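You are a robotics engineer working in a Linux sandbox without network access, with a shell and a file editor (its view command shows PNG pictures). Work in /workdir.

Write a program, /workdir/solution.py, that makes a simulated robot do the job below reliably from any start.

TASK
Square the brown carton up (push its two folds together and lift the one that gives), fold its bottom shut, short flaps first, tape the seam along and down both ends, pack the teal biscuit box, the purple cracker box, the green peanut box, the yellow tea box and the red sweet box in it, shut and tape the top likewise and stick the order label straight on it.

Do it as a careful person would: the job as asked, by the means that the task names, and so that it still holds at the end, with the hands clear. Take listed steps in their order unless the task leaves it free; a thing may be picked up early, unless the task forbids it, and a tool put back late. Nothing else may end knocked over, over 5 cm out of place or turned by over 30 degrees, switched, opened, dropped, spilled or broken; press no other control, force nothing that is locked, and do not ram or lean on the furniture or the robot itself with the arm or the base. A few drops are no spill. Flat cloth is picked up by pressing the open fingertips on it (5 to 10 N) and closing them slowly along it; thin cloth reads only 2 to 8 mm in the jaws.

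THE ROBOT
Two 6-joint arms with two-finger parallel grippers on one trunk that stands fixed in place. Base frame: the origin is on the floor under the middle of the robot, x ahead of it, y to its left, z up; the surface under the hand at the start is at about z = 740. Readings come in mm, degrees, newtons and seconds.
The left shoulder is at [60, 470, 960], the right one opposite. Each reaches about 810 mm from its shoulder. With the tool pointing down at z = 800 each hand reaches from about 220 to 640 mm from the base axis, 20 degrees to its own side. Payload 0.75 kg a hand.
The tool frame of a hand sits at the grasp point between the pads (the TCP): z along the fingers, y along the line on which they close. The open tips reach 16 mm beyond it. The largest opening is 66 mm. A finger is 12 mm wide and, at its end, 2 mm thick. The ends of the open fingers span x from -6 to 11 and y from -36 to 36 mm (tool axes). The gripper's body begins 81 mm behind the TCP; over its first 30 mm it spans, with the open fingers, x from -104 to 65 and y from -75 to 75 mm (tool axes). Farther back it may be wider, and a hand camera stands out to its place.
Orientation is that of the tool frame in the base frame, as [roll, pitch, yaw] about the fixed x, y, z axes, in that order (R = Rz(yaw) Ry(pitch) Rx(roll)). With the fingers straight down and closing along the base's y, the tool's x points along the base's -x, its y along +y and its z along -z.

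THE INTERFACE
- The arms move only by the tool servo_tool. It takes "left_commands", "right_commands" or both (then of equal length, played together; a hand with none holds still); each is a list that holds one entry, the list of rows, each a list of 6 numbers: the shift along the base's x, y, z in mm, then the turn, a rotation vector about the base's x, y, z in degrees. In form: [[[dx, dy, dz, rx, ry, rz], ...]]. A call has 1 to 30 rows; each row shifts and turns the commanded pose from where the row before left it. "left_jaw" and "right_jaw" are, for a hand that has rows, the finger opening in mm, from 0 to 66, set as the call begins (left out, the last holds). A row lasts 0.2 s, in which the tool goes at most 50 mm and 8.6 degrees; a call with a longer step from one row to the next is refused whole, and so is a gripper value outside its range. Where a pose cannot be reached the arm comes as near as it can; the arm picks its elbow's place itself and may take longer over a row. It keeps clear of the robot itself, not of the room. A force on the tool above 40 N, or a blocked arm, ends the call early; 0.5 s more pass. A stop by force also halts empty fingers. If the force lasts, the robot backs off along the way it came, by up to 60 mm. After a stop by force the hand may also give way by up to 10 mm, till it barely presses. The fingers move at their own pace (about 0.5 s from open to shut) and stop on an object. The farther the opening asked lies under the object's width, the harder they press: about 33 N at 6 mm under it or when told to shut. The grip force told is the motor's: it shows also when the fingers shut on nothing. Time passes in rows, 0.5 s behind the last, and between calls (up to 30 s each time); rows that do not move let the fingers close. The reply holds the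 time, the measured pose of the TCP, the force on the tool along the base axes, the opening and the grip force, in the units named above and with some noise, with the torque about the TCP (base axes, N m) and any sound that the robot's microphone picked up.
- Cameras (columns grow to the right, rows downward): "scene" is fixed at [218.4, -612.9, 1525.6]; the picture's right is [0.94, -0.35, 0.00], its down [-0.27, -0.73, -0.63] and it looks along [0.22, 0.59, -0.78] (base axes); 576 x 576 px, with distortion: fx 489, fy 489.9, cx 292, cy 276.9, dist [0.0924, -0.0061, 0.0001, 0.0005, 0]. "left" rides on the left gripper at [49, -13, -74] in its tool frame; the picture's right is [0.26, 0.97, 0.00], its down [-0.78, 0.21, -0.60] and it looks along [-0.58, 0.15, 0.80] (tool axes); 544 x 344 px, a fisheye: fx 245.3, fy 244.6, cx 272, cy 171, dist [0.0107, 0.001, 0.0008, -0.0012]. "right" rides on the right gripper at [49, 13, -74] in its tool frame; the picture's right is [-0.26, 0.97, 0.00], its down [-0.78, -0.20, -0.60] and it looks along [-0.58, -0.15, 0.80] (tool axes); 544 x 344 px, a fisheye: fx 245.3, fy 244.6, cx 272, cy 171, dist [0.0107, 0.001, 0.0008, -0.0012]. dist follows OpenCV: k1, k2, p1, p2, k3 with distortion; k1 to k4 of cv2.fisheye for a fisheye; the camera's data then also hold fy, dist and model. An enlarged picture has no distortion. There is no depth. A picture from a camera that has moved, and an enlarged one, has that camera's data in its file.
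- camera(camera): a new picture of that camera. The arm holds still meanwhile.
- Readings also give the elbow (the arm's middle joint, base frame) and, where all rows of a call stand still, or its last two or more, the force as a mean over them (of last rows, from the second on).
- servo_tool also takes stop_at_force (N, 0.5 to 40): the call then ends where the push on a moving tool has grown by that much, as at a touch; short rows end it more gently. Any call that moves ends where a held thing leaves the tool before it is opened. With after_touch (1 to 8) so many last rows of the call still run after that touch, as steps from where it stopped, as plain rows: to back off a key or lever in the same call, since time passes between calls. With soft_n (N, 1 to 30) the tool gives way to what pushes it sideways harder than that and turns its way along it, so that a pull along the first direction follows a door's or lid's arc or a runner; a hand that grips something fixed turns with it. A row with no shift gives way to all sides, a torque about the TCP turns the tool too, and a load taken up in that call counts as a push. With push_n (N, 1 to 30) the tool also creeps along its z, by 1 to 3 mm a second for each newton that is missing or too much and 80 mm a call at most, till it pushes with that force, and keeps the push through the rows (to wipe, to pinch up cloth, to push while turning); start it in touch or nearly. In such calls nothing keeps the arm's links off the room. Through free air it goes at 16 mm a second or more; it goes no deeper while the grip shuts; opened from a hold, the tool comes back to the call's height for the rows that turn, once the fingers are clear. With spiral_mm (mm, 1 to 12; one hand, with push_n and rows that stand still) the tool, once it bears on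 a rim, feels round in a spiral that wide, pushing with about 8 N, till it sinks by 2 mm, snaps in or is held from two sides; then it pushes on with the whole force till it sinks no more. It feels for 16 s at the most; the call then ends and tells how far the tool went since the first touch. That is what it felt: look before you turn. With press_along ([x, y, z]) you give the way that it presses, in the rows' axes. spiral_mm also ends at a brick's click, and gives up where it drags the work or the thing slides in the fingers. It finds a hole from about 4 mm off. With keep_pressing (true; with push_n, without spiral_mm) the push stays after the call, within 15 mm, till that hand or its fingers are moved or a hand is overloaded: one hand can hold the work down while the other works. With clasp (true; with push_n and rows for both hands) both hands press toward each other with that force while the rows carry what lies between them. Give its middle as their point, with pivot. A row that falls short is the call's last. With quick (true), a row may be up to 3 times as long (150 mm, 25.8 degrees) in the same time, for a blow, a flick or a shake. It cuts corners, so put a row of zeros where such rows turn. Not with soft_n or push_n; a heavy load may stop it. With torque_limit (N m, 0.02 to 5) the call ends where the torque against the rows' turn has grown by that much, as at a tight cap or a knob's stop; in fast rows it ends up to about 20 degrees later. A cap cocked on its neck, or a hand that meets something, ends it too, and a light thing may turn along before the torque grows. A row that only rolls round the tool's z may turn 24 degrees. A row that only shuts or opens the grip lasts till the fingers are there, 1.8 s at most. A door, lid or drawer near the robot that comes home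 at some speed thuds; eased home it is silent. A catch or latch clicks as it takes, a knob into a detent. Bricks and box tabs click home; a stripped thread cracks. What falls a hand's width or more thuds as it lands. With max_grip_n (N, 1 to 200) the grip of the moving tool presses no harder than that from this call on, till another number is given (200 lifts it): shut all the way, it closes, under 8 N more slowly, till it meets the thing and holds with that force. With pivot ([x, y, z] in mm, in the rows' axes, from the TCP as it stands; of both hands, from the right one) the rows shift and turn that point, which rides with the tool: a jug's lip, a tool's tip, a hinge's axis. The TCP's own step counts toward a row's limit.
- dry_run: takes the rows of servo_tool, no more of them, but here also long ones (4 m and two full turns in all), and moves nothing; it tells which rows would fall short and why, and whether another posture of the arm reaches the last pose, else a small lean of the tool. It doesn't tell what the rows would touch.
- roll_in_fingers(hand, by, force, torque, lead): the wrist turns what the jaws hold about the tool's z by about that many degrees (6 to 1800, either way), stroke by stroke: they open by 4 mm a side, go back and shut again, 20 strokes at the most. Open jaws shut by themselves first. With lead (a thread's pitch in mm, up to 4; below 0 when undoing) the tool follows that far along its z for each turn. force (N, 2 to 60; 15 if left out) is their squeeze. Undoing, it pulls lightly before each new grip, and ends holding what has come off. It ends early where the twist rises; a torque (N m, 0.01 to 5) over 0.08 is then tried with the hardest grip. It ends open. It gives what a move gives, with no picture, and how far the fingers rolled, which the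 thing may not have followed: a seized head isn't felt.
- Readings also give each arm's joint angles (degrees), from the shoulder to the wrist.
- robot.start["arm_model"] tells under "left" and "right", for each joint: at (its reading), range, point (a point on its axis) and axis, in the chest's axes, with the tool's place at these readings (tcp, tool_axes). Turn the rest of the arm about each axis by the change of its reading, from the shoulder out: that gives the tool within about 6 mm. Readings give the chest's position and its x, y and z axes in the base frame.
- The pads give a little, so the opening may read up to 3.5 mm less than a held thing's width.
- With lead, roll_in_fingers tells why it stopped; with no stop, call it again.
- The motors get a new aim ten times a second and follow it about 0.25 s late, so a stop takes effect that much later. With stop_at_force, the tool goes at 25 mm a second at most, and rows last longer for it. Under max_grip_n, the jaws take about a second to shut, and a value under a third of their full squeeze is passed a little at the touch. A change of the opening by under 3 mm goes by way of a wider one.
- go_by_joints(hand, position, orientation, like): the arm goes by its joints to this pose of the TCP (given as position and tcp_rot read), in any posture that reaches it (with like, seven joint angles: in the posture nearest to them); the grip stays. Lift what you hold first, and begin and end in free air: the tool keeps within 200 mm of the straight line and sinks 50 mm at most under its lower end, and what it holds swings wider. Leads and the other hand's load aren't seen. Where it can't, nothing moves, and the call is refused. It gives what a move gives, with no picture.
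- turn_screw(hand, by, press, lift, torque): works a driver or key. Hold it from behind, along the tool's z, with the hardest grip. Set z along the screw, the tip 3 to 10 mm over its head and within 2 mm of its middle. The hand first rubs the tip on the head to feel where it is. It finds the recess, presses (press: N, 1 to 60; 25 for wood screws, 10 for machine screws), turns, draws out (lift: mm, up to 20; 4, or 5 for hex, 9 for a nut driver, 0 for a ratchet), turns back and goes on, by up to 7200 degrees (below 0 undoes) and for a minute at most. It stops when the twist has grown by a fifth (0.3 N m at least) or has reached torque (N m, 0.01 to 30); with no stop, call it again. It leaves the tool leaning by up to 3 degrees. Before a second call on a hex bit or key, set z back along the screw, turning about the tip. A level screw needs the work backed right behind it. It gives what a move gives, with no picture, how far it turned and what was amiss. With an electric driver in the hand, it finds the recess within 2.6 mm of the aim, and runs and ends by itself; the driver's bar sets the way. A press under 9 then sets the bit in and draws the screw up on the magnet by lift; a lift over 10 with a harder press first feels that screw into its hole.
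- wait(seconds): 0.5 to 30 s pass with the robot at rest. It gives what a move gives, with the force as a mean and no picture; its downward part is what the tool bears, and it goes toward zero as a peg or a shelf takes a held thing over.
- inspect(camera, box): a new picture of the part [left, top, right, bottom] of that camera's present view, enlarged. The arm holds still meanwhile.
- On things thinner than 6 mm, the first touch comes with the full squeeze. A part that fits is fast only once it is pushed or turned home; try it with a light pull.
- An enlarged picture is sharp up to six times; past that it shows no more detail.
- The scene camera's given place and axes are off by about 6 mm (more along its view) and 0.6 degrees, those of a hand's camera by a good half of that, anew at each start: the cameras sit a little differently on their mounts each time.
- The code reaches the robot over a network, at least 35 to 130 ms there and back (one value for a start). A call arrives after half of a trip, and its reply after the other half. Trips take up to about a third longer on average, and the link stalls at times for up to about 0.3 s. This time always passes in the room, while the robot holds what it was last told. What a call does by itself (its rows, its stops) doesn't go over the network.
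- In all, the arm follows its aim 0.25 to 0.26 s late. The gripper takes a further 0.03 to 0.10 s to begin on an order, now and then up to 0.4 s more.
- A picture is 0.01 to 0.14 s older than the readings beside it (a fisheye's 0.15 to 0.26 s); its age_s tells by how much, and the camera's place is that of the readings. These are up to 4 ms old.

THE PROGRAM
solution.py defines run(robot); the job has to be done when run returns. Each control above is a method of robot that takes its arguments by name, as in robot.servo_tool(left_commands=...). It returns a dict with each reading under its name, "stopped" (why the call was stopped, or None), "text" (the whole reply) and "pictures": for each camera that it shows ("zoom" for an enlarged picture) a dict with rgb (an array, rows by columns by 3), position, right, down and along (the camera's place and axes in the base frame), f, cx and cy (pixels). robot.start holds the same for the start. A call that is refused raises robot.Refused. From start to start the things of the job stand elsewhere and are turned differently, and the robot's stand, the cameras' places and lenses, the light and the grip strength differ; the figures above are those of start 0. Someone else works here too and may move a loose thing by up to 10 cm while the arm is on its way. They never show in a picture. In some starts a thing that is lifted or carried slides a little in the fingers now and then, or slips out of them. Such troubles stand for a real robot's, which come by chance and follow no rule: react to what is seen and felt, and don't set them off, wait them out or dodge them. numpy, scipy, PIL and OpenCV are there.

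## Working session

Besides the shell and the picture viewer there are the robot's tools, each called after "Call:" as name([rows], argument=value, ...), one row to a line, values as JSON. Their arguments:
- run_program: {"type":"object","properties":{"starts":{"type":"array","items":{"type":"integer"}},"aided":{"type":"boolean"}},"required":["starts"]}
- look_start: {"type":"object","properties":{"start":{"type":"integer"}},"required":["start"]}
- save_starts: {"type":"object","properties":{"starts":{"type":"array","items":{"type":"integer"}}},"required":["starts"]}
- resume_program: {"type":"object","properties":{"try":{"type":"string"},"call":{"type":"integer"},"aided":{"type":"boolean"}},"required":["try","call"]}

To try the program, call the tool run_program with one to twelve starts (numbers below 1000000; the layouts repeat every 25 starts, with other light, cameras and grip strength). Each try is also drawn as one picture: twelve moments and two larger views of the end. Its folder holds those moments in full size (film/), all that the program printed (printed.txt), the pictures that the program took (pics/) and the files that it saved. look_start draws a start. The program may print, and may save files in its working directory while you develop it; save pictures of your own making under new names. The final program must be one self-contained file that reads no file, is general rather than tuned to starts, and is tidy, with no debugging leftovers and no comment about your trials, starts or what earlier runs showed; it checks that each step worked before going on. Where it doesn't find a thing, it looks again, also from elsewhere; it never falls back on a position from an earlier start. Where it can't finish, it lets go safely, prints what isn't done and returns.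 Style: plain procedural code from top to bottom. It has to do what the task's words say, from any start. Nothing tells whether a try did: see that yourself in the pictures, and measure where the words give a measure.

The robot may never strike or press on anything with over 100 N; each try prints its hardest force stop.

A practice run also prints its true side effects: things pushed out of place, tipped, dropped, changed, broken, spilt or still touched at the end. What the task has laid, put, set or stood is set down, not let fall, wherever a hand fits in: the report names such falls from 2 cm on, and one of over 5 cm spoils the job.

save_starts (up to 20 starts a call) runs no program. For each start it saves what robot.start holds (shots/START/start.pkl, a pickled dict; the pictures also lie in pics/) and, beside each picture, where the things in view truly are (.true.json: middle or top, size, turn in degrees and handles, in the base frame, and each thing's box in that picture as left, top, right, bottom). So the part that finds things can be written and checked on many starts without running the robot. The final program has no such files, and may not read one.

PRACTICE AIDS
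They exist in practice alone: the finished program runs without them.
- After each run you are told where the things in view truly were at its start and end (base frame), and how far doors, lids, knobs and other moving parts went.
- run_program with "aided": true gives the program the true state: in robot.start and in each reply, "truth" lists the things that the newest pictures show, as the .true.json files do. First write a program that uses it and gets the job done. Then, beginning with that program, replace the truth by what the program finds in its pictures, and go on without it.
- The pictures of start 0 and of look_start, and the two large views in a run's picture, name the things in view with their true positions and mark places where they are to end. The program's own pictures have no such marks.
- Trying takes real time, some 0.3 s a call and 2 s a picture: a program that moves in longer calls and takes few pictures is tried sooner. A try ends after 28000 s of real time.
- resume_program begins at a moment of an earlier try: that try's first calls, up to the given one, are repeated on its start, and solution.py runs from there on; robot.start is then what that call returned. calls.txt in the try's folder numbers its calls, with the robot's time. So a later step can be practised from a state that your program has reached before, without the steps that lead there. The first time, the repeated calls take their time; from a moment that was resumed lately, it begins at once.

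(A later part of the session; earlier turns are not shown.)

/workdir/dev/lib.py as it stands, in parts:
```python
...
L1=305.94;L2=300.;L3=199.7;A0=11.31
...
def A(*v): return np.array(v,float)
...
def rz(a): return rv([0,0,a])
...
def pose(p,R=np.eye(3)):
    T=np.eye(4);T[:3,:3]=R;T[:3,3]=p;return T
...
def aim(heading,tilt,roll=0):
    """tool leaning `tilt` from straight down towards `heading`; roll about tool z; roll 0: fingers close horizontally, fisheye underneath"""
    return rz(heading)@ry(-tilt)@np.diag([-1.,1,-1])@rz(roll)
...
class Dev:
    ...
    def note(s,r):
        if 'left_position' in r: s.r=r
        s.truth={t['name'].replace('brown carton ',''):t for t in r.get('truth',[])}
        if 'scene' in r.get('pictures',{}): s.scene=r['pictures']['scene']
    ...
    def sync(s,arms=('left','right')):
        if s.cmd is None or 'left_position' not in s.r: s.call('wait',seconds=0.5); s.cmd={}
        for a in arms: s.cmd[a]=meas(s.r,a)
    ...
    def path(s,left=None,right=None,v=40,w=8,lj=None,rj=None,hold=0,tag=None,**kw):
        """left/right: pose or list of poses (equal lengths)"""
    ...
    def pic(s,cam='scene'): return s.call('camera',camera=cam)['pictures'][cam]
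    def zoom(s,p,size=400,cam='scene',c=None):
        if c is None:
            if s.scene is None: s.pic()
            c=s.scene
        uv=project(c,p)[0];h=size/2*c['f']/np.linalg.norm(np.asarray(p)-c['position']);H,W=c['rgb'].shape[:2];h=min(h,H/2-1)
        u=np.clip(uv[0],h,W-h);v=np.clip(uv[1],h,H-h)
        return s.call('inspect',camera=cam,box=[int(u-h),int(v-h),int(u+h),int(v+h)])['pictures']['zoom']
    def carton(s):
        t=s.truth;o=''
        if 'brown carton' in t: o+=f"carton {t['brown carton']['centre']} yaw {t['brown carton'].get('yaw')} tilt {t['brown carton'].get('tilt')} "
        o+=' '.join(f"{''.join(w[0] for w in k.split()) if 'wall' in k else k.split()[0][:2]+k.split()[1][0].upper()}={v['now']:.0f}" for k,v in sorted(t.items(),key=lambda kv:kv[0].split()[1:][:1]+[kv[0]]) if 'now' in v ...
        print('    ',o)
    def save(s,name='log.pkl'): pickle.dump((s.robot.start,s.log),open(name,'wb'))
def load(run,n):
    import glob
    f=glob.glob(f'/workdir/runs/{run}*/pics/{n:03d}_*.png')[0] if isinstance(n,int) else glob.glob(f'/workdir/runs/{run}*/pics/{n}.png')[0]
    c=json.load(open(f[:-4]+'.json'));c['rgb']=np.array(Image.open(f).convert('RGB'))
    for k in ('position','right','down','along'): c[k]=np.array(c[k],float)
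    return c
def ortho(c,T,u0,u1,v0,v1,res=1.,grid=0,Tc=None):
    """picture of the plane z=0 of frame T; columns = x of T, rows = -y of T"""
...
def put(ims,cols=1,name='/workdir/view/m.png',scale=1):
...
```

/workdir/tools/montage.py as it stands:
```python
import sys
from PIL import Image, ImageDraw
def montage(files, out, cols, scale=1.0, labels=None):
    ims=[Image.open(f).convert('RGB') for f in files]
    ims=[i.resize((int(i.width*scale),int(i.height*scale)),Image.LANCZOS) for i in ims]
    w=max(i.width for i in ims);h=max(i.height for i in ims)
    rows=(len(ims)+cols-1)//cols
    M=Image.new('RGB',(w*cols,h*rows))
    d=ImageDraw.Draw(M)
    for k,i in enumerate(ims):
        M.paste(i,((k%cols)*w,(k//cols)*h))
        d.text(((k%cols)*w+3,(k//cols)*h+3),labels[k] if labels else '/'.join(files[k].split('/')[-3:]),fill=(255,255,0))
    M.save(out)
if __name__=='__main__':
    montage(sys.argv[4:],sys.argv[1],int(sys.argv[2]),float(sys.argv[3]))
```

Call:
run_program(starts=[1,3], aided=true)

```text
start 1: the program ran to its end; ended at 4 s after 5 calls; force stops 0; side effects: none; picture: runs/005_start1/film.png
truly, at the start (base frame, mm): brown carton middle [420.0, -211.0, 742.0], turned -95.0 degrees; teal biscuit box middle [369.0, -20.0, 758.0], turned 25.0 degrees; brown carton inside top [371.0, -207.0, 818.0], turned -95.0 degrees; purple cracker box middle [334.0, 86.0, 760.0], turned 175.0 degrees; green peanut box middle [510.0, -49.0, 757.0], turned 5.0 degrees; yellow tea box middle [657.0, -172.0, 761.0], turned 141.0 degrees; red sweet box middle [533.0, 33.0, 753.0], turned 83.0 degrees; order label middle [638.0, -373.0, 815.0], turned -99.0 degrees; brown carton back bottom flap middle [313.0, -352.0, 751.0],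 turned to 0.0 degrees (shut 90.0, open 0.0); brown carton back wall middle [406.0, -361.0, 751.0], turned to 178.0 degrees (shut 90.0, open 0.0); brown carton right bottom flap middle [313.0, -387.0, 744.0], turned to -0.0 degrees (shut 90.0, open 0.0); brown carton right wall middle [403.0, -396.0, 744.0], turned to 2.0 degrees (shut 90.0, open 0.0); brown carton back top flap middle [499.0, -369.0, 751.0], turned to 0.0 degrees (shut 90.0, open 0.0); brown carton front bottom flap middle [327.0, -202.0, 742.0], turned to 0.0 degrees (shut 90.0, open 0.0); brown carton left bottom flap middle [334.0, -168.0, 748.0], turned to 0.0 degrees (shut 90.0, open 0.0); brown carton left wall middle [423.0, -176.0, 748.0], turned to 2.0 degrees (shut 90.0, open 0.0)
truly, at the end (base frame, mm): brown carton middle [420.0, -211.0, 742.0], turned -95.0 degrees; teal biscuit box middle [369.0, -20.0, 758.0], turned 25.0 degrees; brown carton inside top [371.0, -207.0, 818.0], turned -95.0 degrees; purple cracker box middle [334.0, 86.0, 760.0], turned 175.0 degrees; green peanut box middle [510.0, -49.0, 757.0], turned 5.0 degrees; yellow tea box middle [657.0, -172.0, 761.0], turned 141.0 degrees; red sweet box middle [533.0, 33.0, 753.0], turned 83.0 degrees; order label middle [638.0, -373.0, 815.0], turned -99.0 degrees; brown carton left bottom flap middle [334.0, -168.0, 748.0], turned to 0.0 degrees (shut 90.0, open 0.0); brown carton left wall middle [423.0, -176.0, 748.0], turned to 2.0 degrees (shut 90.0, open 0.0); brown carton front bottom flap middle [327.0, -202.0, 742.0], turned to 0.0 degrees (shut 90.0, open 0.0); brown carton left top flap middle [513.0, -185.0, 748.0], turned to 0.0 degrees (shut 90.0, open 0.0)
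truly, parts that move: brown carton back bottom flap turns from 90 (shut) to 0 (open) degrees: 0 at the start, 0 to 0 on the way, 0 at the end; brown carton back wall turns from 90 (shut) to 0 (open) degrees: 178 at the start, 178 to 178 on the way, 178 at the end; brown carton right bottom flap turns from 90 (shut) to 0 (open) degrees: -0 at the start, -0 to -0 on the way, -0 at the end; brown carton right wall turns from 90 (shut) to 0 (open) degrees: 2 at the start, 2 to 2 on the way, 2 at the end; brown carton back top flap turns from 90 (shut) to 0 (open) degrees: 0 at the start, 0 to 0 on the way, 0 at the end; brown carton front bottom flap turns from 90 (shut) to 0 (open) degrees: 0 at the start, 0 to 0 on the way, 0 at the end; brown carton left bottom flap turns from 90 (shut) to 0 (open) degrees: 0 at the start, 0 to 0 on the way, 0 at the end; brown carton left wall turns from 90 (shut) to 0 (open) degrees: 2 at the start, 2 to 2 on the way, 2 at the end
[1] a t=3.4 |L p[ 302.2  557.7 1108.3] e[ 2.2 -2.3  8.3] er[-1.  -0.   0.3] F[-4.4 -2.  -5.4] w66.1 |R p[ 331.2 -101.2 1150.1] e[ 1.2 -1.2  0.1] er[ 0.   0.5 -0.2] F[-4.8 -8.5 -6.5] w66.1
None
None
1798041539.7962484 1798041548.7726078

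start 3: the program ran to its end; ended at 4 s after 5 calls; force stops 0; side effects: none; picture: runs/005_start3/film.png
truly, at the start (base frame, mm): teal biscuit box middle [356.0, -28.0, 758.0], turned 18.0 degrees; brown carton inside top [405.0, -222.0, 818.0], turned -113.0 degrees; purple cracker box middle [362.0, 61.0, 760.0], turned -8.0 degrees; green peanut box middle [672.0, -112.0, 757.0], turned -117.0 degrees; yellow tea box middle [564.0, -43.0, 761.0], turned -19.0 degrees; red sweet box middle [552.0, 37.0, 753.0], turned 2.0 degrees; order label middle [630.0, -308.0, 815.0], turned -77.0 degrees; brown carton back wall middle [392.0, -379.0, 751.0], turned to 178.0 degrees (shut 90.0, open 0.0); brown carton back top flap middle [478.0, -416.0, 751.0], turned to 0.0 degrees (shut 90.0, open 0.0); brown carton right wall middle [378.0, -412.0, 744.0], turned to 2.0 degrees (shut 90.0, open 0.0); brown carton right top flap middle [461.0, -447.0, 744.0], turned to -0.0 degrees (shut 90.0, open 0.0); brown carton back bottom flap middle [305.0, -342.0, 751.0], turned to 0.0 degrees (shut 90.0, open 0.0); brown carton right bottom flap middle [295.0, -376.0, 744.0], turned to -0.0 degrees (shut 90.0, open 0.0); brown carton front top flap middle [537.0, -278.0, 742.0], turned to 0.0 degrees (shut 90.0, open 0.0); red tape gun middle [551.0, -589.0, 769.0], turned -5.0 degrees; brown carton left bottom flap middle [381.0, -174.0, 748.0], turned to 0.0 degrees (shut 90.0, open 0.0)
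truly, at the end (base frame, mm): teal biscuit box middle [356.0, -28.0, 758.0], turned 18.0 degrees; brown carton inside top [405.0, -222.0, 818.0], turned -113.0 degrees; purple cracker box middle [362.0, 61.0, 760.0], turned -8.0 degrees; green peanut box middle [672.0, -112.0, 757.0], turned -117.0 degrees; yellow tea box middle [564.0, -43.0, 761.0], turned -19.0 degrees; red sweet box middle [552.0, 37.0, 753.0], turned 2.0 degrees; order label middle [630.0, -308.0, 815.0], turned -77.0 degrees; brown carton left bottom flap middle [381.0, -174.0, 748.0], turned to 0.0 degrees (shut 90.0, open 0.0); brown carton front bottom flap middle [364.0, -204.0, 742.0], turned to 0.0 degrees (shut 90.0, open 0.0); brown carton left wall middle [464.0, -209.0, 748.0], turned to 2.0 degrees (shut 90.0, open 0.0)
truly, parts that move: brown carton back wall turns from 90 (shut) to 0 (open) degrees: 178 at the start, 178 to 178 on the way, 178 at the end; brown carton back top flap turns from 90 (shut) to 0 (open) degrees: 0 at the start, 0 to 0 on the way, 0 at the end; brown carton right wall turns from 90 (shut) to 0 (open) degrees: 2 at the start, 2 to 2 on the way, 2 at the end; brown carton right top flap turns from 90 (shut) to 0 (open) degrees: -0 at the start, -0 to -0 on the way, -0 at the end; brown carton back bottom flap turns from 90 (shut) to 0 (open) degrees: 0 at the start, 0 to 0 on the way, 0 at the end; brown carton right bottom flap turns from 90 (shut) to 0 (open) degrees: -0 at the start, -0 to -0 on the way, -0 at the end; brown carton front top flap turns from 90 (shut) to 0 (open) degrees: 0 at the start, 0 to 0 on the way, 0 at the end; brown carton left bottom flap turns from 90 (shut) to 0 (open) degrees: 0 at the start, 0 to 0 on the way, 0 at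 the end
[1] a t=3.4 |L p[ 297.8  560.  1107.7] e[-2.2  0.   7.7] er[-1.1  0.2  0.3] F[-5.8 -2.7 -6.9] w65.9 |R p[ 329.3 -101.8 1146.3] e[-0.7 -1.8 -3.7] er[-0.2  0.6  0. ] F[-5.8 -7.4 -5.3] w65.9
None
None
1798041540.8448932 1798041549.7909102
```

```bash
cd /workdir; python3 - <<'E'
import sys;sys.path.insert(0,'dev')
from lib import *
import os
print(os.listdir('runs/005_start1/pics'))
put([load('005_start1',n)['rgb'] for n in (3,4,5)]+[load('005_start3',n)['rgb'] for n in (3,4,5)],3)
E
```

```text
['004_zoom.png', '000_scene.png', '003_zoom.json', '005_zoom.png', '000_left.json', '000_left.png', '002_scene.png', '000_scene.json', '000_right.png', '004_zoom.json', '002_scene.json', '003_zoom.png', '005_zoom.json', '000_right.json']
```

View /workdir/view/m.png

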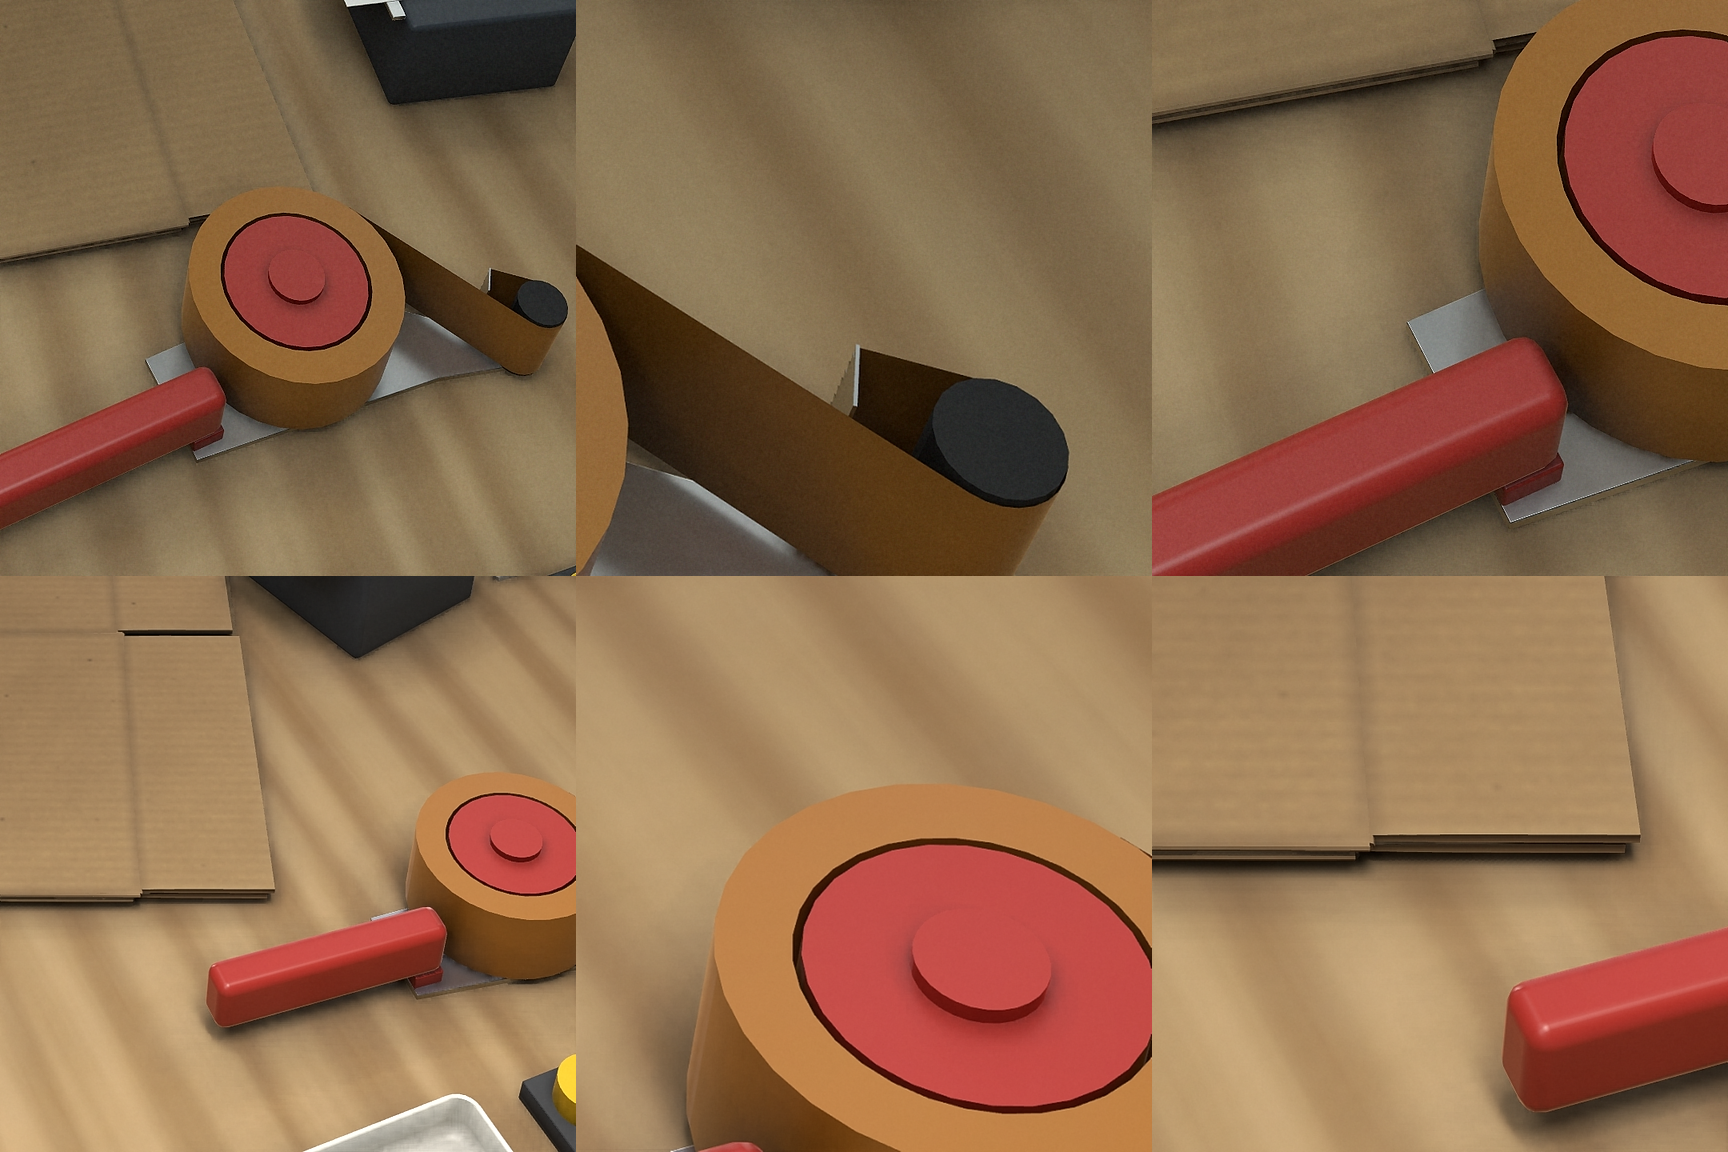

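```bash
cd /workdir; python3 - <<'E'
import sys;sys.path.insert(0,'dev')
from lib import *
a=load('005_start1',3);b=load('003_start2',8)
ims=[]
for z in (794,784):
    ims.append(ortho(a,pose(A(450,-560,z),rz(0)),-160,180,-80,80,0.4,10))
    ims.append(ortho(b,pose(A(473,-316,z),rz(2)),-170,170,-80,80,0.4,10))
put(ims,2)
E
```

```text
(no output)
```

View /workdir/view/m.png

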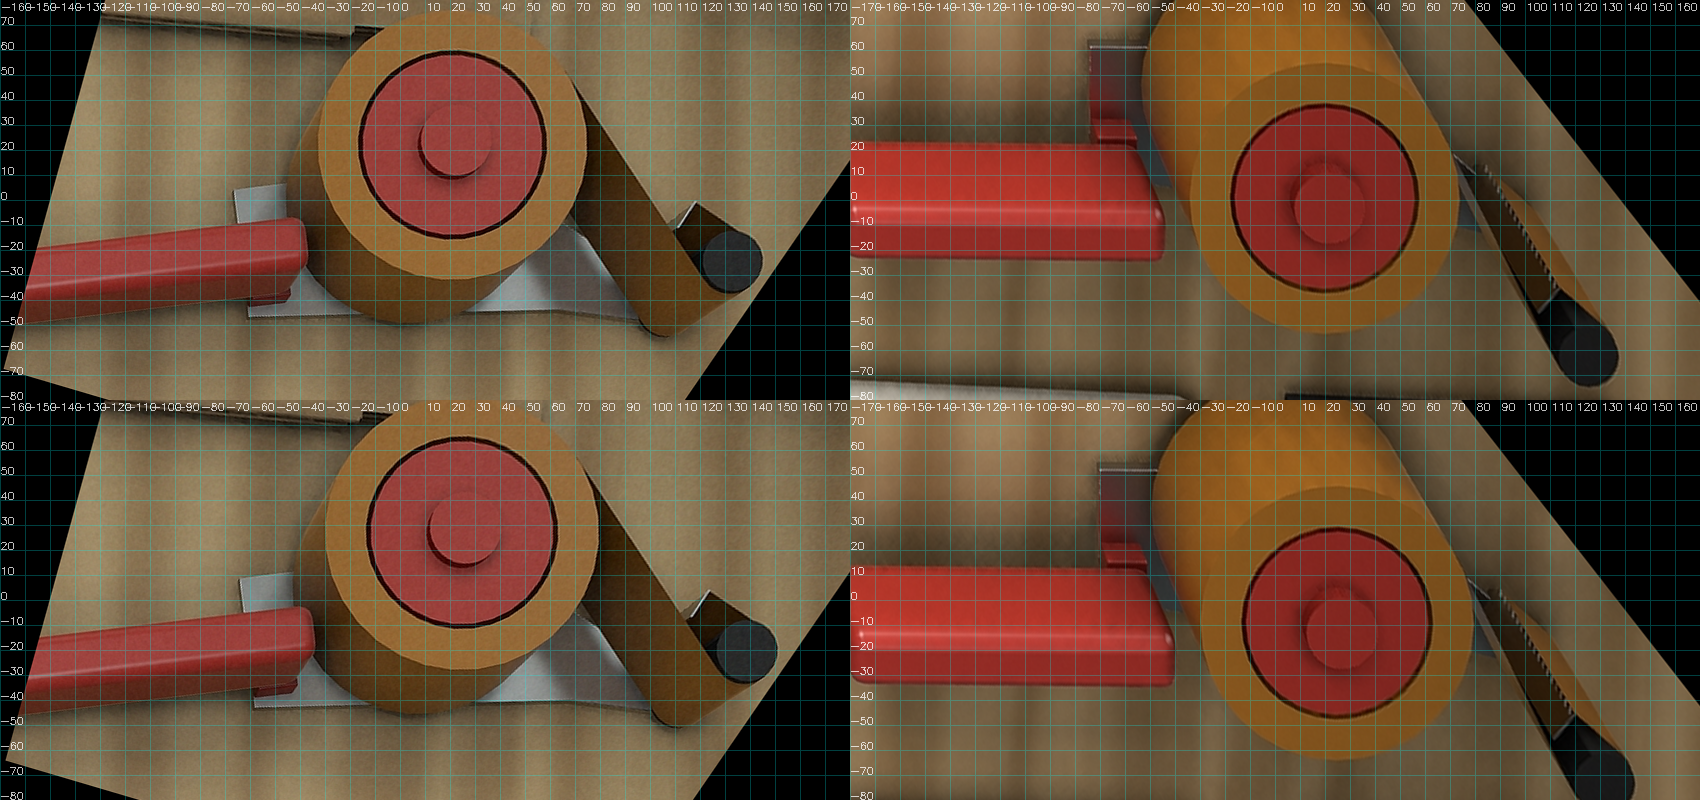

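```bash
cd /workdir
cat > solution.py <<'E'
import sys;sys.path.insert(0,'/workdir/dev')
from lib import *
TIP=A(2.5,0,16)
def tip(p,R): return pose(np.asarray(p,float)-R@TIP,R)
def run(robot):
    d=Dev(robot)
    RL=aim(-60,20);RR=aim(70,15)
    d.path(left=tip(A(434,180,800),RL),right=tip(A(434,-228,800),RR),lj=0,rj=0,tag='above')
    d.pic();d.carton()
    d.path(left=tip(A(434,180,760),RL),right=tip(A(434,-228,760),RR),v=10,tag='above')
    for z in (752,746,740,735):
        d.path(left=tip(A(434,180,z),RL),right=tip(A(434,-228,z),RR),v=3,hold=2,tag=f'z{z}')
    d.zoom(A(434,-228,760),200);d.zoom(A(434,180,760),200)
    d.path(left=tip(A(434,180,742),RL),right=tip(A(434,-228,742),RR),v=3,hold=2,tag=f'z')
    for k in range(1,7):
        d.path(left=tip(A(434,180-5*k,742),RL),right=tip(A(434,-228+5*k,742),RR),v=3,hold=2,tag=f'in{k}');d.carton()
    d.zoom(A(434,-25,760),500);d.carton()
    d.save()
E
```

```text
(no output)
```

Call:
run_program(starts=[2], aided=true)

```text
start 2: the program ran to its end; ended at 19 s after 17 calls; force stops 0; side effects: order box left is still touched; order box back is still touched; picture: runs/006_start2/film.png
truly, at the start (base frame, mm): brown carton middle [434.0, 50.0, 742.0], turned -90.0 degrees; teal biscuit box middle [359.0, 225.0, 758.0], turned 2.0 degrees; brown carton inside top [384.0, 50.0, 818.0], turned -90.0 degrees; purple cracker box middle [319.0, 326.0, 760.0], turned 175.0 degrees; green peanut box middle [509.0, 253.0, 757.0], turned -135.0 degrees; yellow tea box middle [667.0, 123.0, 761.0], turned 96.0 degrees; red sweet box middle [606.0, 313.0, 753.0], turned -93.0 degrees; order label middle [649.0, -145.0, 815.0], turned -90.0 degrees; brown carton back bottom flap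 middle [340.0, -100.0, 751.0], turned to 0.0 degrees (shut 90.0, open 0.0); brown carton front bottom flap middle [340.0, 50.0, 742.0], turned to 0.0 degrees (shut 90.0, open 0.0); brown carton back wall middle [434.0, -100.0, 751.0], turned to 178.0 degrees (shut 90.0, open 0.0); brown carton left bottom flap middle [344.0, 85.0, 748.0], turned to 0.0 degrees (shut 90.0, open 0.0); brown carton left wall middle [434.0, 85.0, 748.0], turned to 2.0 degrees (shut 90.0, open 0.0); brown carton back top flap middle [528.0, -100.0, 751.0], turned to 0.0 degrees (shut 90.0, open 0.0); brown carton front top flap middle [528.0, 50.0, 742.0], turned to 0.0 degrees (shut 90.0, open 0.0); brown carton left top flap middle [524.0, 85.0, 748.0], turned to 0.0 degrees (shut 90.0, open 0.0)
truly, at the end (base frame, mm): brown carton middle [437.0, 57.0, 742.0], turned -90.0 degrees; teal biscuit box middle [357.0, 226.0, 758.0], turned 2.0 degrees; brown carton inside top [387.0, 57.0, 818.0], turned -90.0 degrees; purple cracker box middle [319.0, 326.0, 760.0], turned 175.0 degrees; green peanut box middle [509.0, 253.0, 757.0], turned -135.0 degrees; yellow tea box middle [667.0, 123.0, 761.0], turned 96.0 degrees; red sweet box middle [606.0, 313.0, 753.0], turned -93.0 degrees; order label middle [649.0, -145.0, 815.0], turned -90.0 degrees; brown carton left wall middle [437.0, 92.0, 748.0], turned to 2.0 degrees (shut 90.0, open 0.0); brown carton right wall middle [436.0, -128.0, 744.0], turned to 2.0 degrees (shut 90.0, open 0.0); brown carton left top flap middle [527.0, 92.0, 748.0], turned to 0.0 degrees (shut 90.0, open 0.0); brown carton back wall middle [437.0, -93.0, 751.0], turned to 178.0 degrees (shut 90.0, open 0.0); brown carton right bottom flap middle [347.0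, -127.0, 744.0], turned to -0.0 degrees (shut 90.0, open 0.0); brown carton left bottom flap middle [347.0, 93.0, 748.0], turned to 0.0 degrees (shut 90.0, open 0.0); red tape gun middle [473.0, -316.0, 769.0], turned 2.0 degrees; brown carton front top flap middle [531.0, 57.0, 742.0], turned to 0.0 degrees (shut 90.0, open 0.0)
truly, parts that move: brown carton back bottom flap turns from 90 (shut) to 0 (open) degrees: 0 at the start, 0 to 0 on the way, 0 at the end; brown carton front bottom flap turns from 90 (shut) to 0 (open) degrees: 0 at the start, 0 to 0 on the way, 0 at the end; brown carton back wall turns from 90 (shut) to 0 (open) degrees: 178 at the start, 178 to 178 on the way, 178 at the end; brown carton left bottom flap turns from 90 (shut) to 0 (open) degrees: 0 at the start, 0 to 0 on the way, 0 at the end; brown carton left wall turns from 90 (shut) to 0 (open) degrees: 2 at the start, 2 to 2 on the way, 2 at the end; brown carton back top flap turns from 90 (shut) to 0 (open) degrees: 0 at the start, 0 to 0 on the way, 0 at the end; brown carton front top flap turns from 90 (shut) to 0 (open) degrees: 0 at the start, 0 to 0 on the way, 0 at the end; brown carton left top flap turns from 90 (shut) to 0 (open) degrees: 0 at the start, 0 to 0 on the way, 0 at the end
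0.1  3.2] w0.0
[5] z746 t=6.8 |L p[431.7 184.6 764.6] e[-0.7  1.9  2.7] er[-1.   0.1  0.2] F[ 1.9 -1.3  3.9] w0.0 |R p[ 431.2 -231.6  767.3] e[-2.2 -2.   5.2] er[0.8 1.1 0.3] F[-0.4 -0.3  2.6] w0.0
[6] z740 t=8.2 |L p[431.1 184.8 759.2] e[-1.3  2.1  3.3] er[-0.9  0.1  0.2] F[ 1.7 -0.4  4.1] w0.0 |R p[ 430.8 -231.2  761.1] e[-2.6 -1.6  5. ] er[0.8 1.1 0.3] F[0.5 0.3 4.1] w0.0
[7] z735 t=9.5 |L p[431.4 183.7 757. ] e[-1.   1.   6.1] er[-1.1 -0.   0.3] F[0.4 0.4 6.9] w0.0 |R p[ 430.9 -231.2  759.2] e[-2.5 -1.6  8.1] er[0.9 1.1 0.3] F[-5.3 -3.7 14.9] w0.0
[10] z t=11.2 |L p[429.8 184.5 756.1] e[-2.6  1.8 -1.8] er[-0.6  0.3  0.1] F[ 0.7 -1.9 -2.4] w0.0 |R p[ 430.6 -231.3  759.3] e[-2.8 -1.7  1.2] er[0.7 1.2 0.4] F[ 2.   1.4 -0.3] w0.0
[11] in1 t=12.6 |L p[427.5 182.  756.2] e[-4.9  4.3 -1.7] er[-0.6  0.5  0.1] F[-5.5  3.4  0.6] w0.0 |R p[ 427.8 -228.4  759.2] e[-5.6 -3.8  1.1] er[0.5 1.6 0.4] F[-3.6 -3.2 -0.6] w0.0
     carton [434.0, 50.0, 742.0] yaw -90.0 tilt 0 baB=0 frB=0 leB=0 baT=0 leT=0 bw=178 lw=2
[12] in2 t=13.9 |L p[428.7 177.3 758.5] e[-3.7  4.6  0.6] er[-0.7  0.2  0.2] F[-5.2  4.1  2.2] w0.0 |R p[ 428.7 -223.7  761.2] e[-4.7 -4.1  3.1] er[0.7 1.3 0.3] F[-6.2 -3.   2.4] w0.0
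     carton [434.0, 50.0, 742.0] yaw -90.0 tilt 0 baB=0 leB=0 baT=0 frT=0 leT=0 bw=178 lw=2
[13] in3 t=15.3 |L p[428.3 172.  758.6] e[-4.1  4.3  0.7] er[-0.7  0.2  0.1] F[-7.   4.   2.9] w0.0 |R p[ 429.4 -218.7  761.7] e[-4.  -4.1  3.6] er[0.7 1.3 0.3] F[-6.3 -5.4  2.4] w0.0
     carton [434.0, 50.0, 742.0] yaw -90.0 tilt 0 baB=0 frB=0 leB=0 baT=0 leT=0 bw=178 lw=2
[14] in4 t=16.6 |L p[429.2 167.1 759.1] e[-3.2  4.4  1.2] er[-0.7  0.2  0.1] F[-5.9  4.6  2.7] w0.0 |R p[ 428.9 -214.2  761. ] e[-4.5 -4.6  2.9] er[0.7 1.3 0.2] F[-8.4 -5.3  2. ] w0.0
     carton [435.0, 55.0, 742.0] yaw -90.0 tilt 0 baB=0 frB=0 leB=0 frT=0 leT=0 bw=178 lw=2
[15] in5 t=18.0 |L p[430.8 163.4 759.8] e[-1.6  5.7  1.9] er[-0.7  0.2  0.3] F[-6.7  5.   3.7] w0.0 |R p[ 429.6 -212.5  761.3] e[-3.8 -7.9  3.2] er[ 0.6  1.3 -0. ] F[-7.2 -5.7  2.4] w0.0
     carton [435.0, 57.0, 742.0] yaw -90.0 tilt 0 baB=0 frB=0 leB=0 frT=0 leT=0 bw=178 lw=2
[16] in6 t=19.4 |L p[433.7 163.2 759.6] e[ 1.3 10.5  1.7] er[-0.6  0.2  0.7] F[-9.1 11.5  9. ] w0.0 |R p[ 431.8 -212.   760.9] e[ -1.6 -12.4   2.8] er[ 0.4  1.4 -0.3] F[ -9.2 -10.1   8.7] w0.0
     carton [437.0, 57.0, 742.0] yaw -90.0 tilt 0 baB=0 frB=0 leB=0 frT=0 leT=0 bw=178 lw=2
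     carton [437.0, 57.0, 742.0] yaw -90.0 tilt 0 baB=0 frB=0 leB=0 frT=0 leT=0 bw=178 lw=2
```

```bash
cd /workdir; python3 tools/montage.py view/m.png 3 0.9 runs/006_start2/pics/*zoom.png
```

```text
(no output)
```

View /workdir/view/m.png

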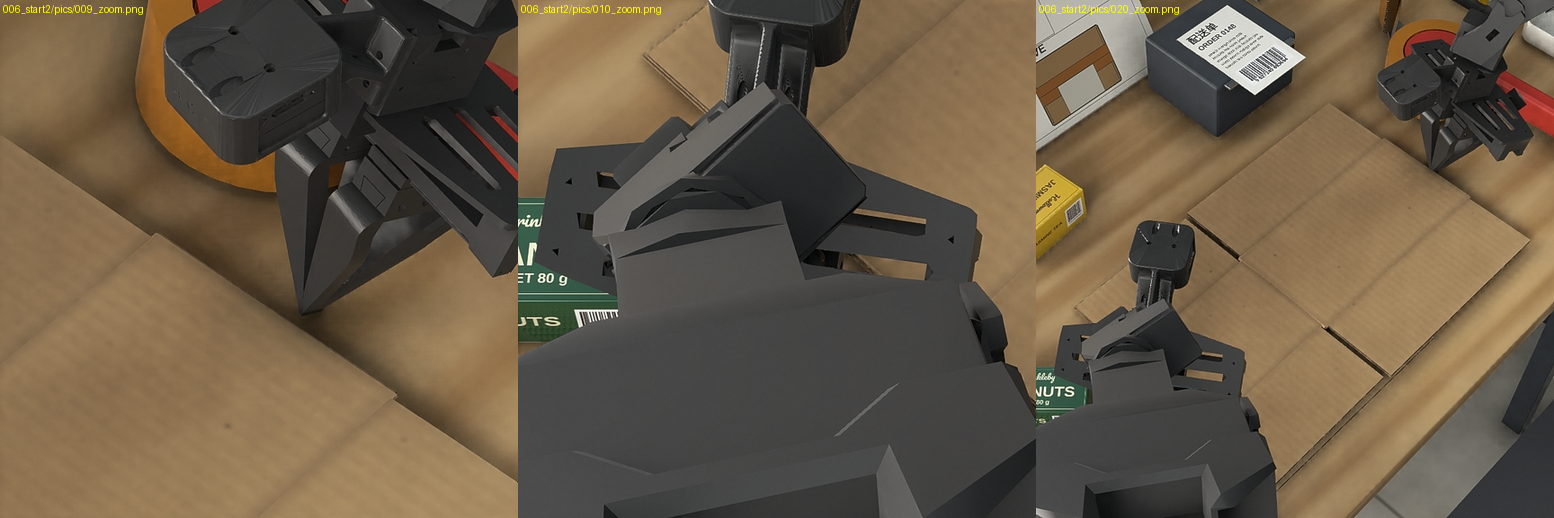

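```bash
cd /workdir; cat >> dev/lib.py <<'E'
TIP=A(2.5,0,16)
def tip(p,R): return pose(np.asarray(p,float)-R@TIP,R)
def resume(robot,run,n):
    import glob
    d=Dev(robot); st,log=pickle.load(open(glob.glob(f'/workdir/runs/{run}*/log.pkl')[0],'rb'))
    d.first=st;d.log=log[:n];d.n=n;d.cmd={a:t.copy() for a,t in log[n-1][3].items()}
    d.scene=st['pictures'].get('scene') if 'pictures' in st else None
    for e in d.log: d.note(e[2])
    if log[n-1][2].get('stopped'): d.sync()
    return d
def _save(s,name='log.pkl'): pickle.dump((getattr(s,'first',s.robot.start),s.log),open(name,'wb'))
Dev.save=_save
E
cat > solution.py <<'E'
import sys;sys.path.insert(0,'/workdir/dev')
from lib import *
def run(robot):
    d=resume(robot,'006',17)
    RL=aim(-60,20);RR=aim(70,15)
    for th in (3,6,10,15,20,30,40):
        t=np.radians(th); r=150-18
        d.path(left=tip(A(434,148,742),RL),right=tip(A(434,-60-r*np.cos(t),742+r*np.sin(t)),RR),v=5,hold=1,tag=f'th{th}');d.carton()
        if th in (10,20,40): d.zoom(A(434,-25,760),500)
    d.save()
E
```

```text
(no output)
```

Call:
resume_program(try="006_start2", call=17, aided=true)

```text
start 2: the program ran to its end; ended at 29 s after 10 calls; force stops 0; side effects: order box right is still touched; order box left is still touched; order box back is still touched; picture: runs/007_start2/film.png
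truly, at the start (base frame, mm): brown carton middle [434.0, 50.0, 742.0], turned -90.0 degrees; teal biscuit box middle [359.0, 225.0, 758.0], turned 2.0 degrees; brown carton inside top [384.0, 50.0, 818.0], turned -90.0 degrees; purple cracker box middle [319.0, 326.0, 760.0], turned 175.0 degrees; green peanut box middle [509.0, 253.0, 757.0], turned -135.0 degrees; yellow tea box middle [667.0, 123.0, 761.0], turned 96.0 degrees; red sweet box middle [606.0, 313.0, 753.0], turned -93.0 degrees; order label middle [649.0, -145.0, 815.0], turned -90.0 degrees; brown carton back bottom flap middle [340.0, -100.0, 751.0], turned to 0.0 degrees (shut 90.0, open 0.0); brown carton front bottom flap middle [340.0, 50.0, 742.0], turned to 0.0 degrees (shut 90.0, open 0.0); brown carton back wall middle [434.0, -100.0, 751.0], turned to 178.0 degrees (shut 90.0, open 0.0); brown carton left bottom flap middle [344.0, 85.0, 748.0], turned to 0.0 degrees (shut 90.0, open 0.0); brown carton left wall middle [434.0, 85.0, 748.0], turned to 2.0 degrees (shut 90.0, open 0.0); brown carton back top flap middle [528.0, -100.0, 751.0], turned to 0.0 degrees (shut 90.0, open 0.0); brown carton front top flap middle [528.0, 50.0, 742.0], turned to 0.0 degrees (shut 90.0, open 0.0); brown carton left top flap middle [524.0, 85.0, 748.0], turned to 0.0 degrees (shut 90.0, open 0.0)
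truly, at the end (base frame, mm): brown carton middle [445.0, 61.0, 763.0], turned -89.0 degrees; teal biscuit box middle [357.0, 226.0, 758.0], turned 2.0 degrees; brown carton inside top [395.0, 74.0, 838.0], turned -89.0 degrees; purple cracker box middle [319.0, 326.0, 760.0], turned 175.0 degrees; green peanut box middle [509.0, 253.0, 757.0], turned -135.0 degrees; yellow tea box middle [667.0, 123.0, 761.0], turned 96.0 degrees; red sweet box middle [606.0, 313.0, 753.0], turned -93.0 degrees; order label middle [649.0, -145.0, 815.0], turned -90.0 degrees; brown carton left wall middle [444.0, 97.0, 762.0], turned to 2.0 degrees (shut 90.0, open 0.0); brown carton right wall middle [449.0, -120.0, 801.0], turned to 2.0 degrees (shut 90.0, open 0.0); brown carton left top flap middle [534.0, 99.0, 762.0], turned to 0.0 degrees (shut 90.0, open 0.0); brown carton left bottom flap middle [354.0, 94.0, 762.0], turned to 0.0 degrees (shut 90.0, open 0.0); brown carton right bottom flap middle [359.0, -122.0, 801.0], turned to -0.0 degrees (shut 90.0, open 0.0); brown carton back wall middle [448.0, -84.0, 801.0], turned to 178.0 degrees (shut 90.0, open 0.0); red tape gun middle [473.0, -316.0, 769.0], turned 2.0 degrees; brown carton front top flap middle [538.0, 63.0, 763.0], turned to 0.0 degrees (shut 90.0, open 0.0)
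truly, parts that move: brown carton back bottom flap turns from 90 (shut) to 0 (open) degrees: 0 at the start, 0 to 0 on the way, 0 at the end; brown carton front bottom flap turns from 90 (shut) to 0 (open) degrees: 0 at the start, 0 to 0 on the way, 0 at the end; brown carton back wall turns from 90 (shut) to 0 (open) degrees: 178 at the start, 178 to 178 on the way, 178 at the end; brown carton left bottom flap turns from 90 (shut) to 0 (open) degrees: 0 at the start, 0 to 0 on the way, 0 at the end; brown carton left wall turns from 90 (shut) to 0 (open) degrees: 2 at the start, 2 to 2 on the way, 2 at the end; brown carton back top flap turns from 90 (shut) to 0 (open) degrees: 0 at the start, 0 to 0 on the way, 0 at the end; brown carton front top flap turns from 90 (shut) to 0 (open) degrees: 0 at the start, 0 to 0 on the way, 0 at the end; brown carton left top flap turns from 90 (shut) to 0 (open) degrees: 0 at the start, 0 to 0 on the way, 0 at the end
[18] th3 t=20.6 |L p[434.8 163.1 759.7] e[ 2.4 12.4  1.8] er[-0.5  0.1  0.9] F[-9.9 11.2  8.8] w0.0 |R p[ 433.5 -212.   762. ] e[  0.1 -18.6  -3. ] er[-0.   1.9 -0.9] F[ -7.1 -10.6   1.2] w0.0
     carton [438.0, 57.0, 742.0] yaw -90.0 tilt 0 baB=0 frB=0 leB=0 frT=0 leT=0 bw=178 lw=2
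[19] th6 t=21.8 |L p[435.1 162.9 759.7] e[ 2.7 12.2  1.8] er[-0.5  0.1  1. ] F[-7.5 11.2  9.5] w0.0 |R p[ 432.5 -212.   763.2] e[ -0.9 -19.1  -8.7] er[-0.4  2.5 -1. ] F[ 0. -6. -5.] w0.0
     carton [438.0, 57.0, 742.0] yaw -90.0 tilt 0 baB=0 frB=0 leB=0 frT=0 leT=0 bw=178 lw=2
[20] th10 t=22.9 |L p[435.3 162.6 760. ] e[ 2.9 11.9  2.1] er[-0.5  0.1  1. ] F[-8.  10.4  8.2] w0.0 |R p[ 431.  -211.9  768.8] e[ -2.4 -20.3 -12.2] er[-0.6  2.9 -1. ] F[ 1.8 -5.5 -7.7] w0.0
     carton [438.0, 57.0, 744.0] yaw -91.0 tilt 1 baB=0 frB=0 leB=0 frT=0 leT=0 bw=178 lw=2
[22] th15 t=24.4 |L p[435.6 162.7 760. ] e[ 3.2 12.   2.1] er[-0.5  0.1  1.1] F[-7.   8.9  7. ] w0.0 |R p[ 432.1 -210.8  779.2] e[ -1.3 -21.7 -13.1] er[-0.9  3.  -1.2] F[ 0.9 -7.2 -7.6] w0.0
     carton [439.0, 57.0, 747.0] yaw -90.0 tilt 3 baB=0 frB=0 leB=0 frT=0 leT=0 bw=178 lw=2
[23] th20 t=25.7 |L p[436.1 163.3 759.7] e[ 3.7 12.6  1.8] er[-0.5  0.1  1.1] F[-6.1 10.3  8.3] w0.0 |R p[ 433.2 -209.8  789.8] e[ -0.2 -24.1 -13.4] er[-1.   3.1 -1.6] F[ 0.8 -8.5 -7. ] w0.0
     carton [439.0, 57.0, 750.0] yaw -90.0 tilt 4 baB=0 frB=0 leB=0 frT=0 leT=0 bw=178 lw=2
[25] th30 t=27.5 |L p[436.9 164.  759.5] e[ 4.5 13.3  1.6] er[-0.5  0.1  1.3] F[-5.6  9.8  8.7] w0.0 |R p[ 438.8 -206.4  809.6] e[  5.4 -30.5 -14.5] er[-1.2  3.  -2.2] F[ 0.4 -9.6 -5.6] w0.0
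     carton [442.0, 58.0, 756.0] yaw -89.0 tilt 8 baB=0 frB=0 leB=0 frT=0 leT=0 bw=178 lw=2
[26] th40 t=29.3 |L p[438.5 166.  759.8] e[ 6.1 15.3  1.9] er[-0.5  0.1  1.6] F[-6.7 10.8  8.3] w0.0 |R p[ 445.5 -200.8  831. ] e[ 12.1 -38.1 -11.9] er[-1.4  2.7 -3.1] F[ -0.2 -12.8  -3.9] w0.0
     carton [445.0, 61.0, 763.0] yaw -89.0 tilt 11 baB=0 frB=0 leB=0 frT=0 leT=0 bw=178 lw=2
```

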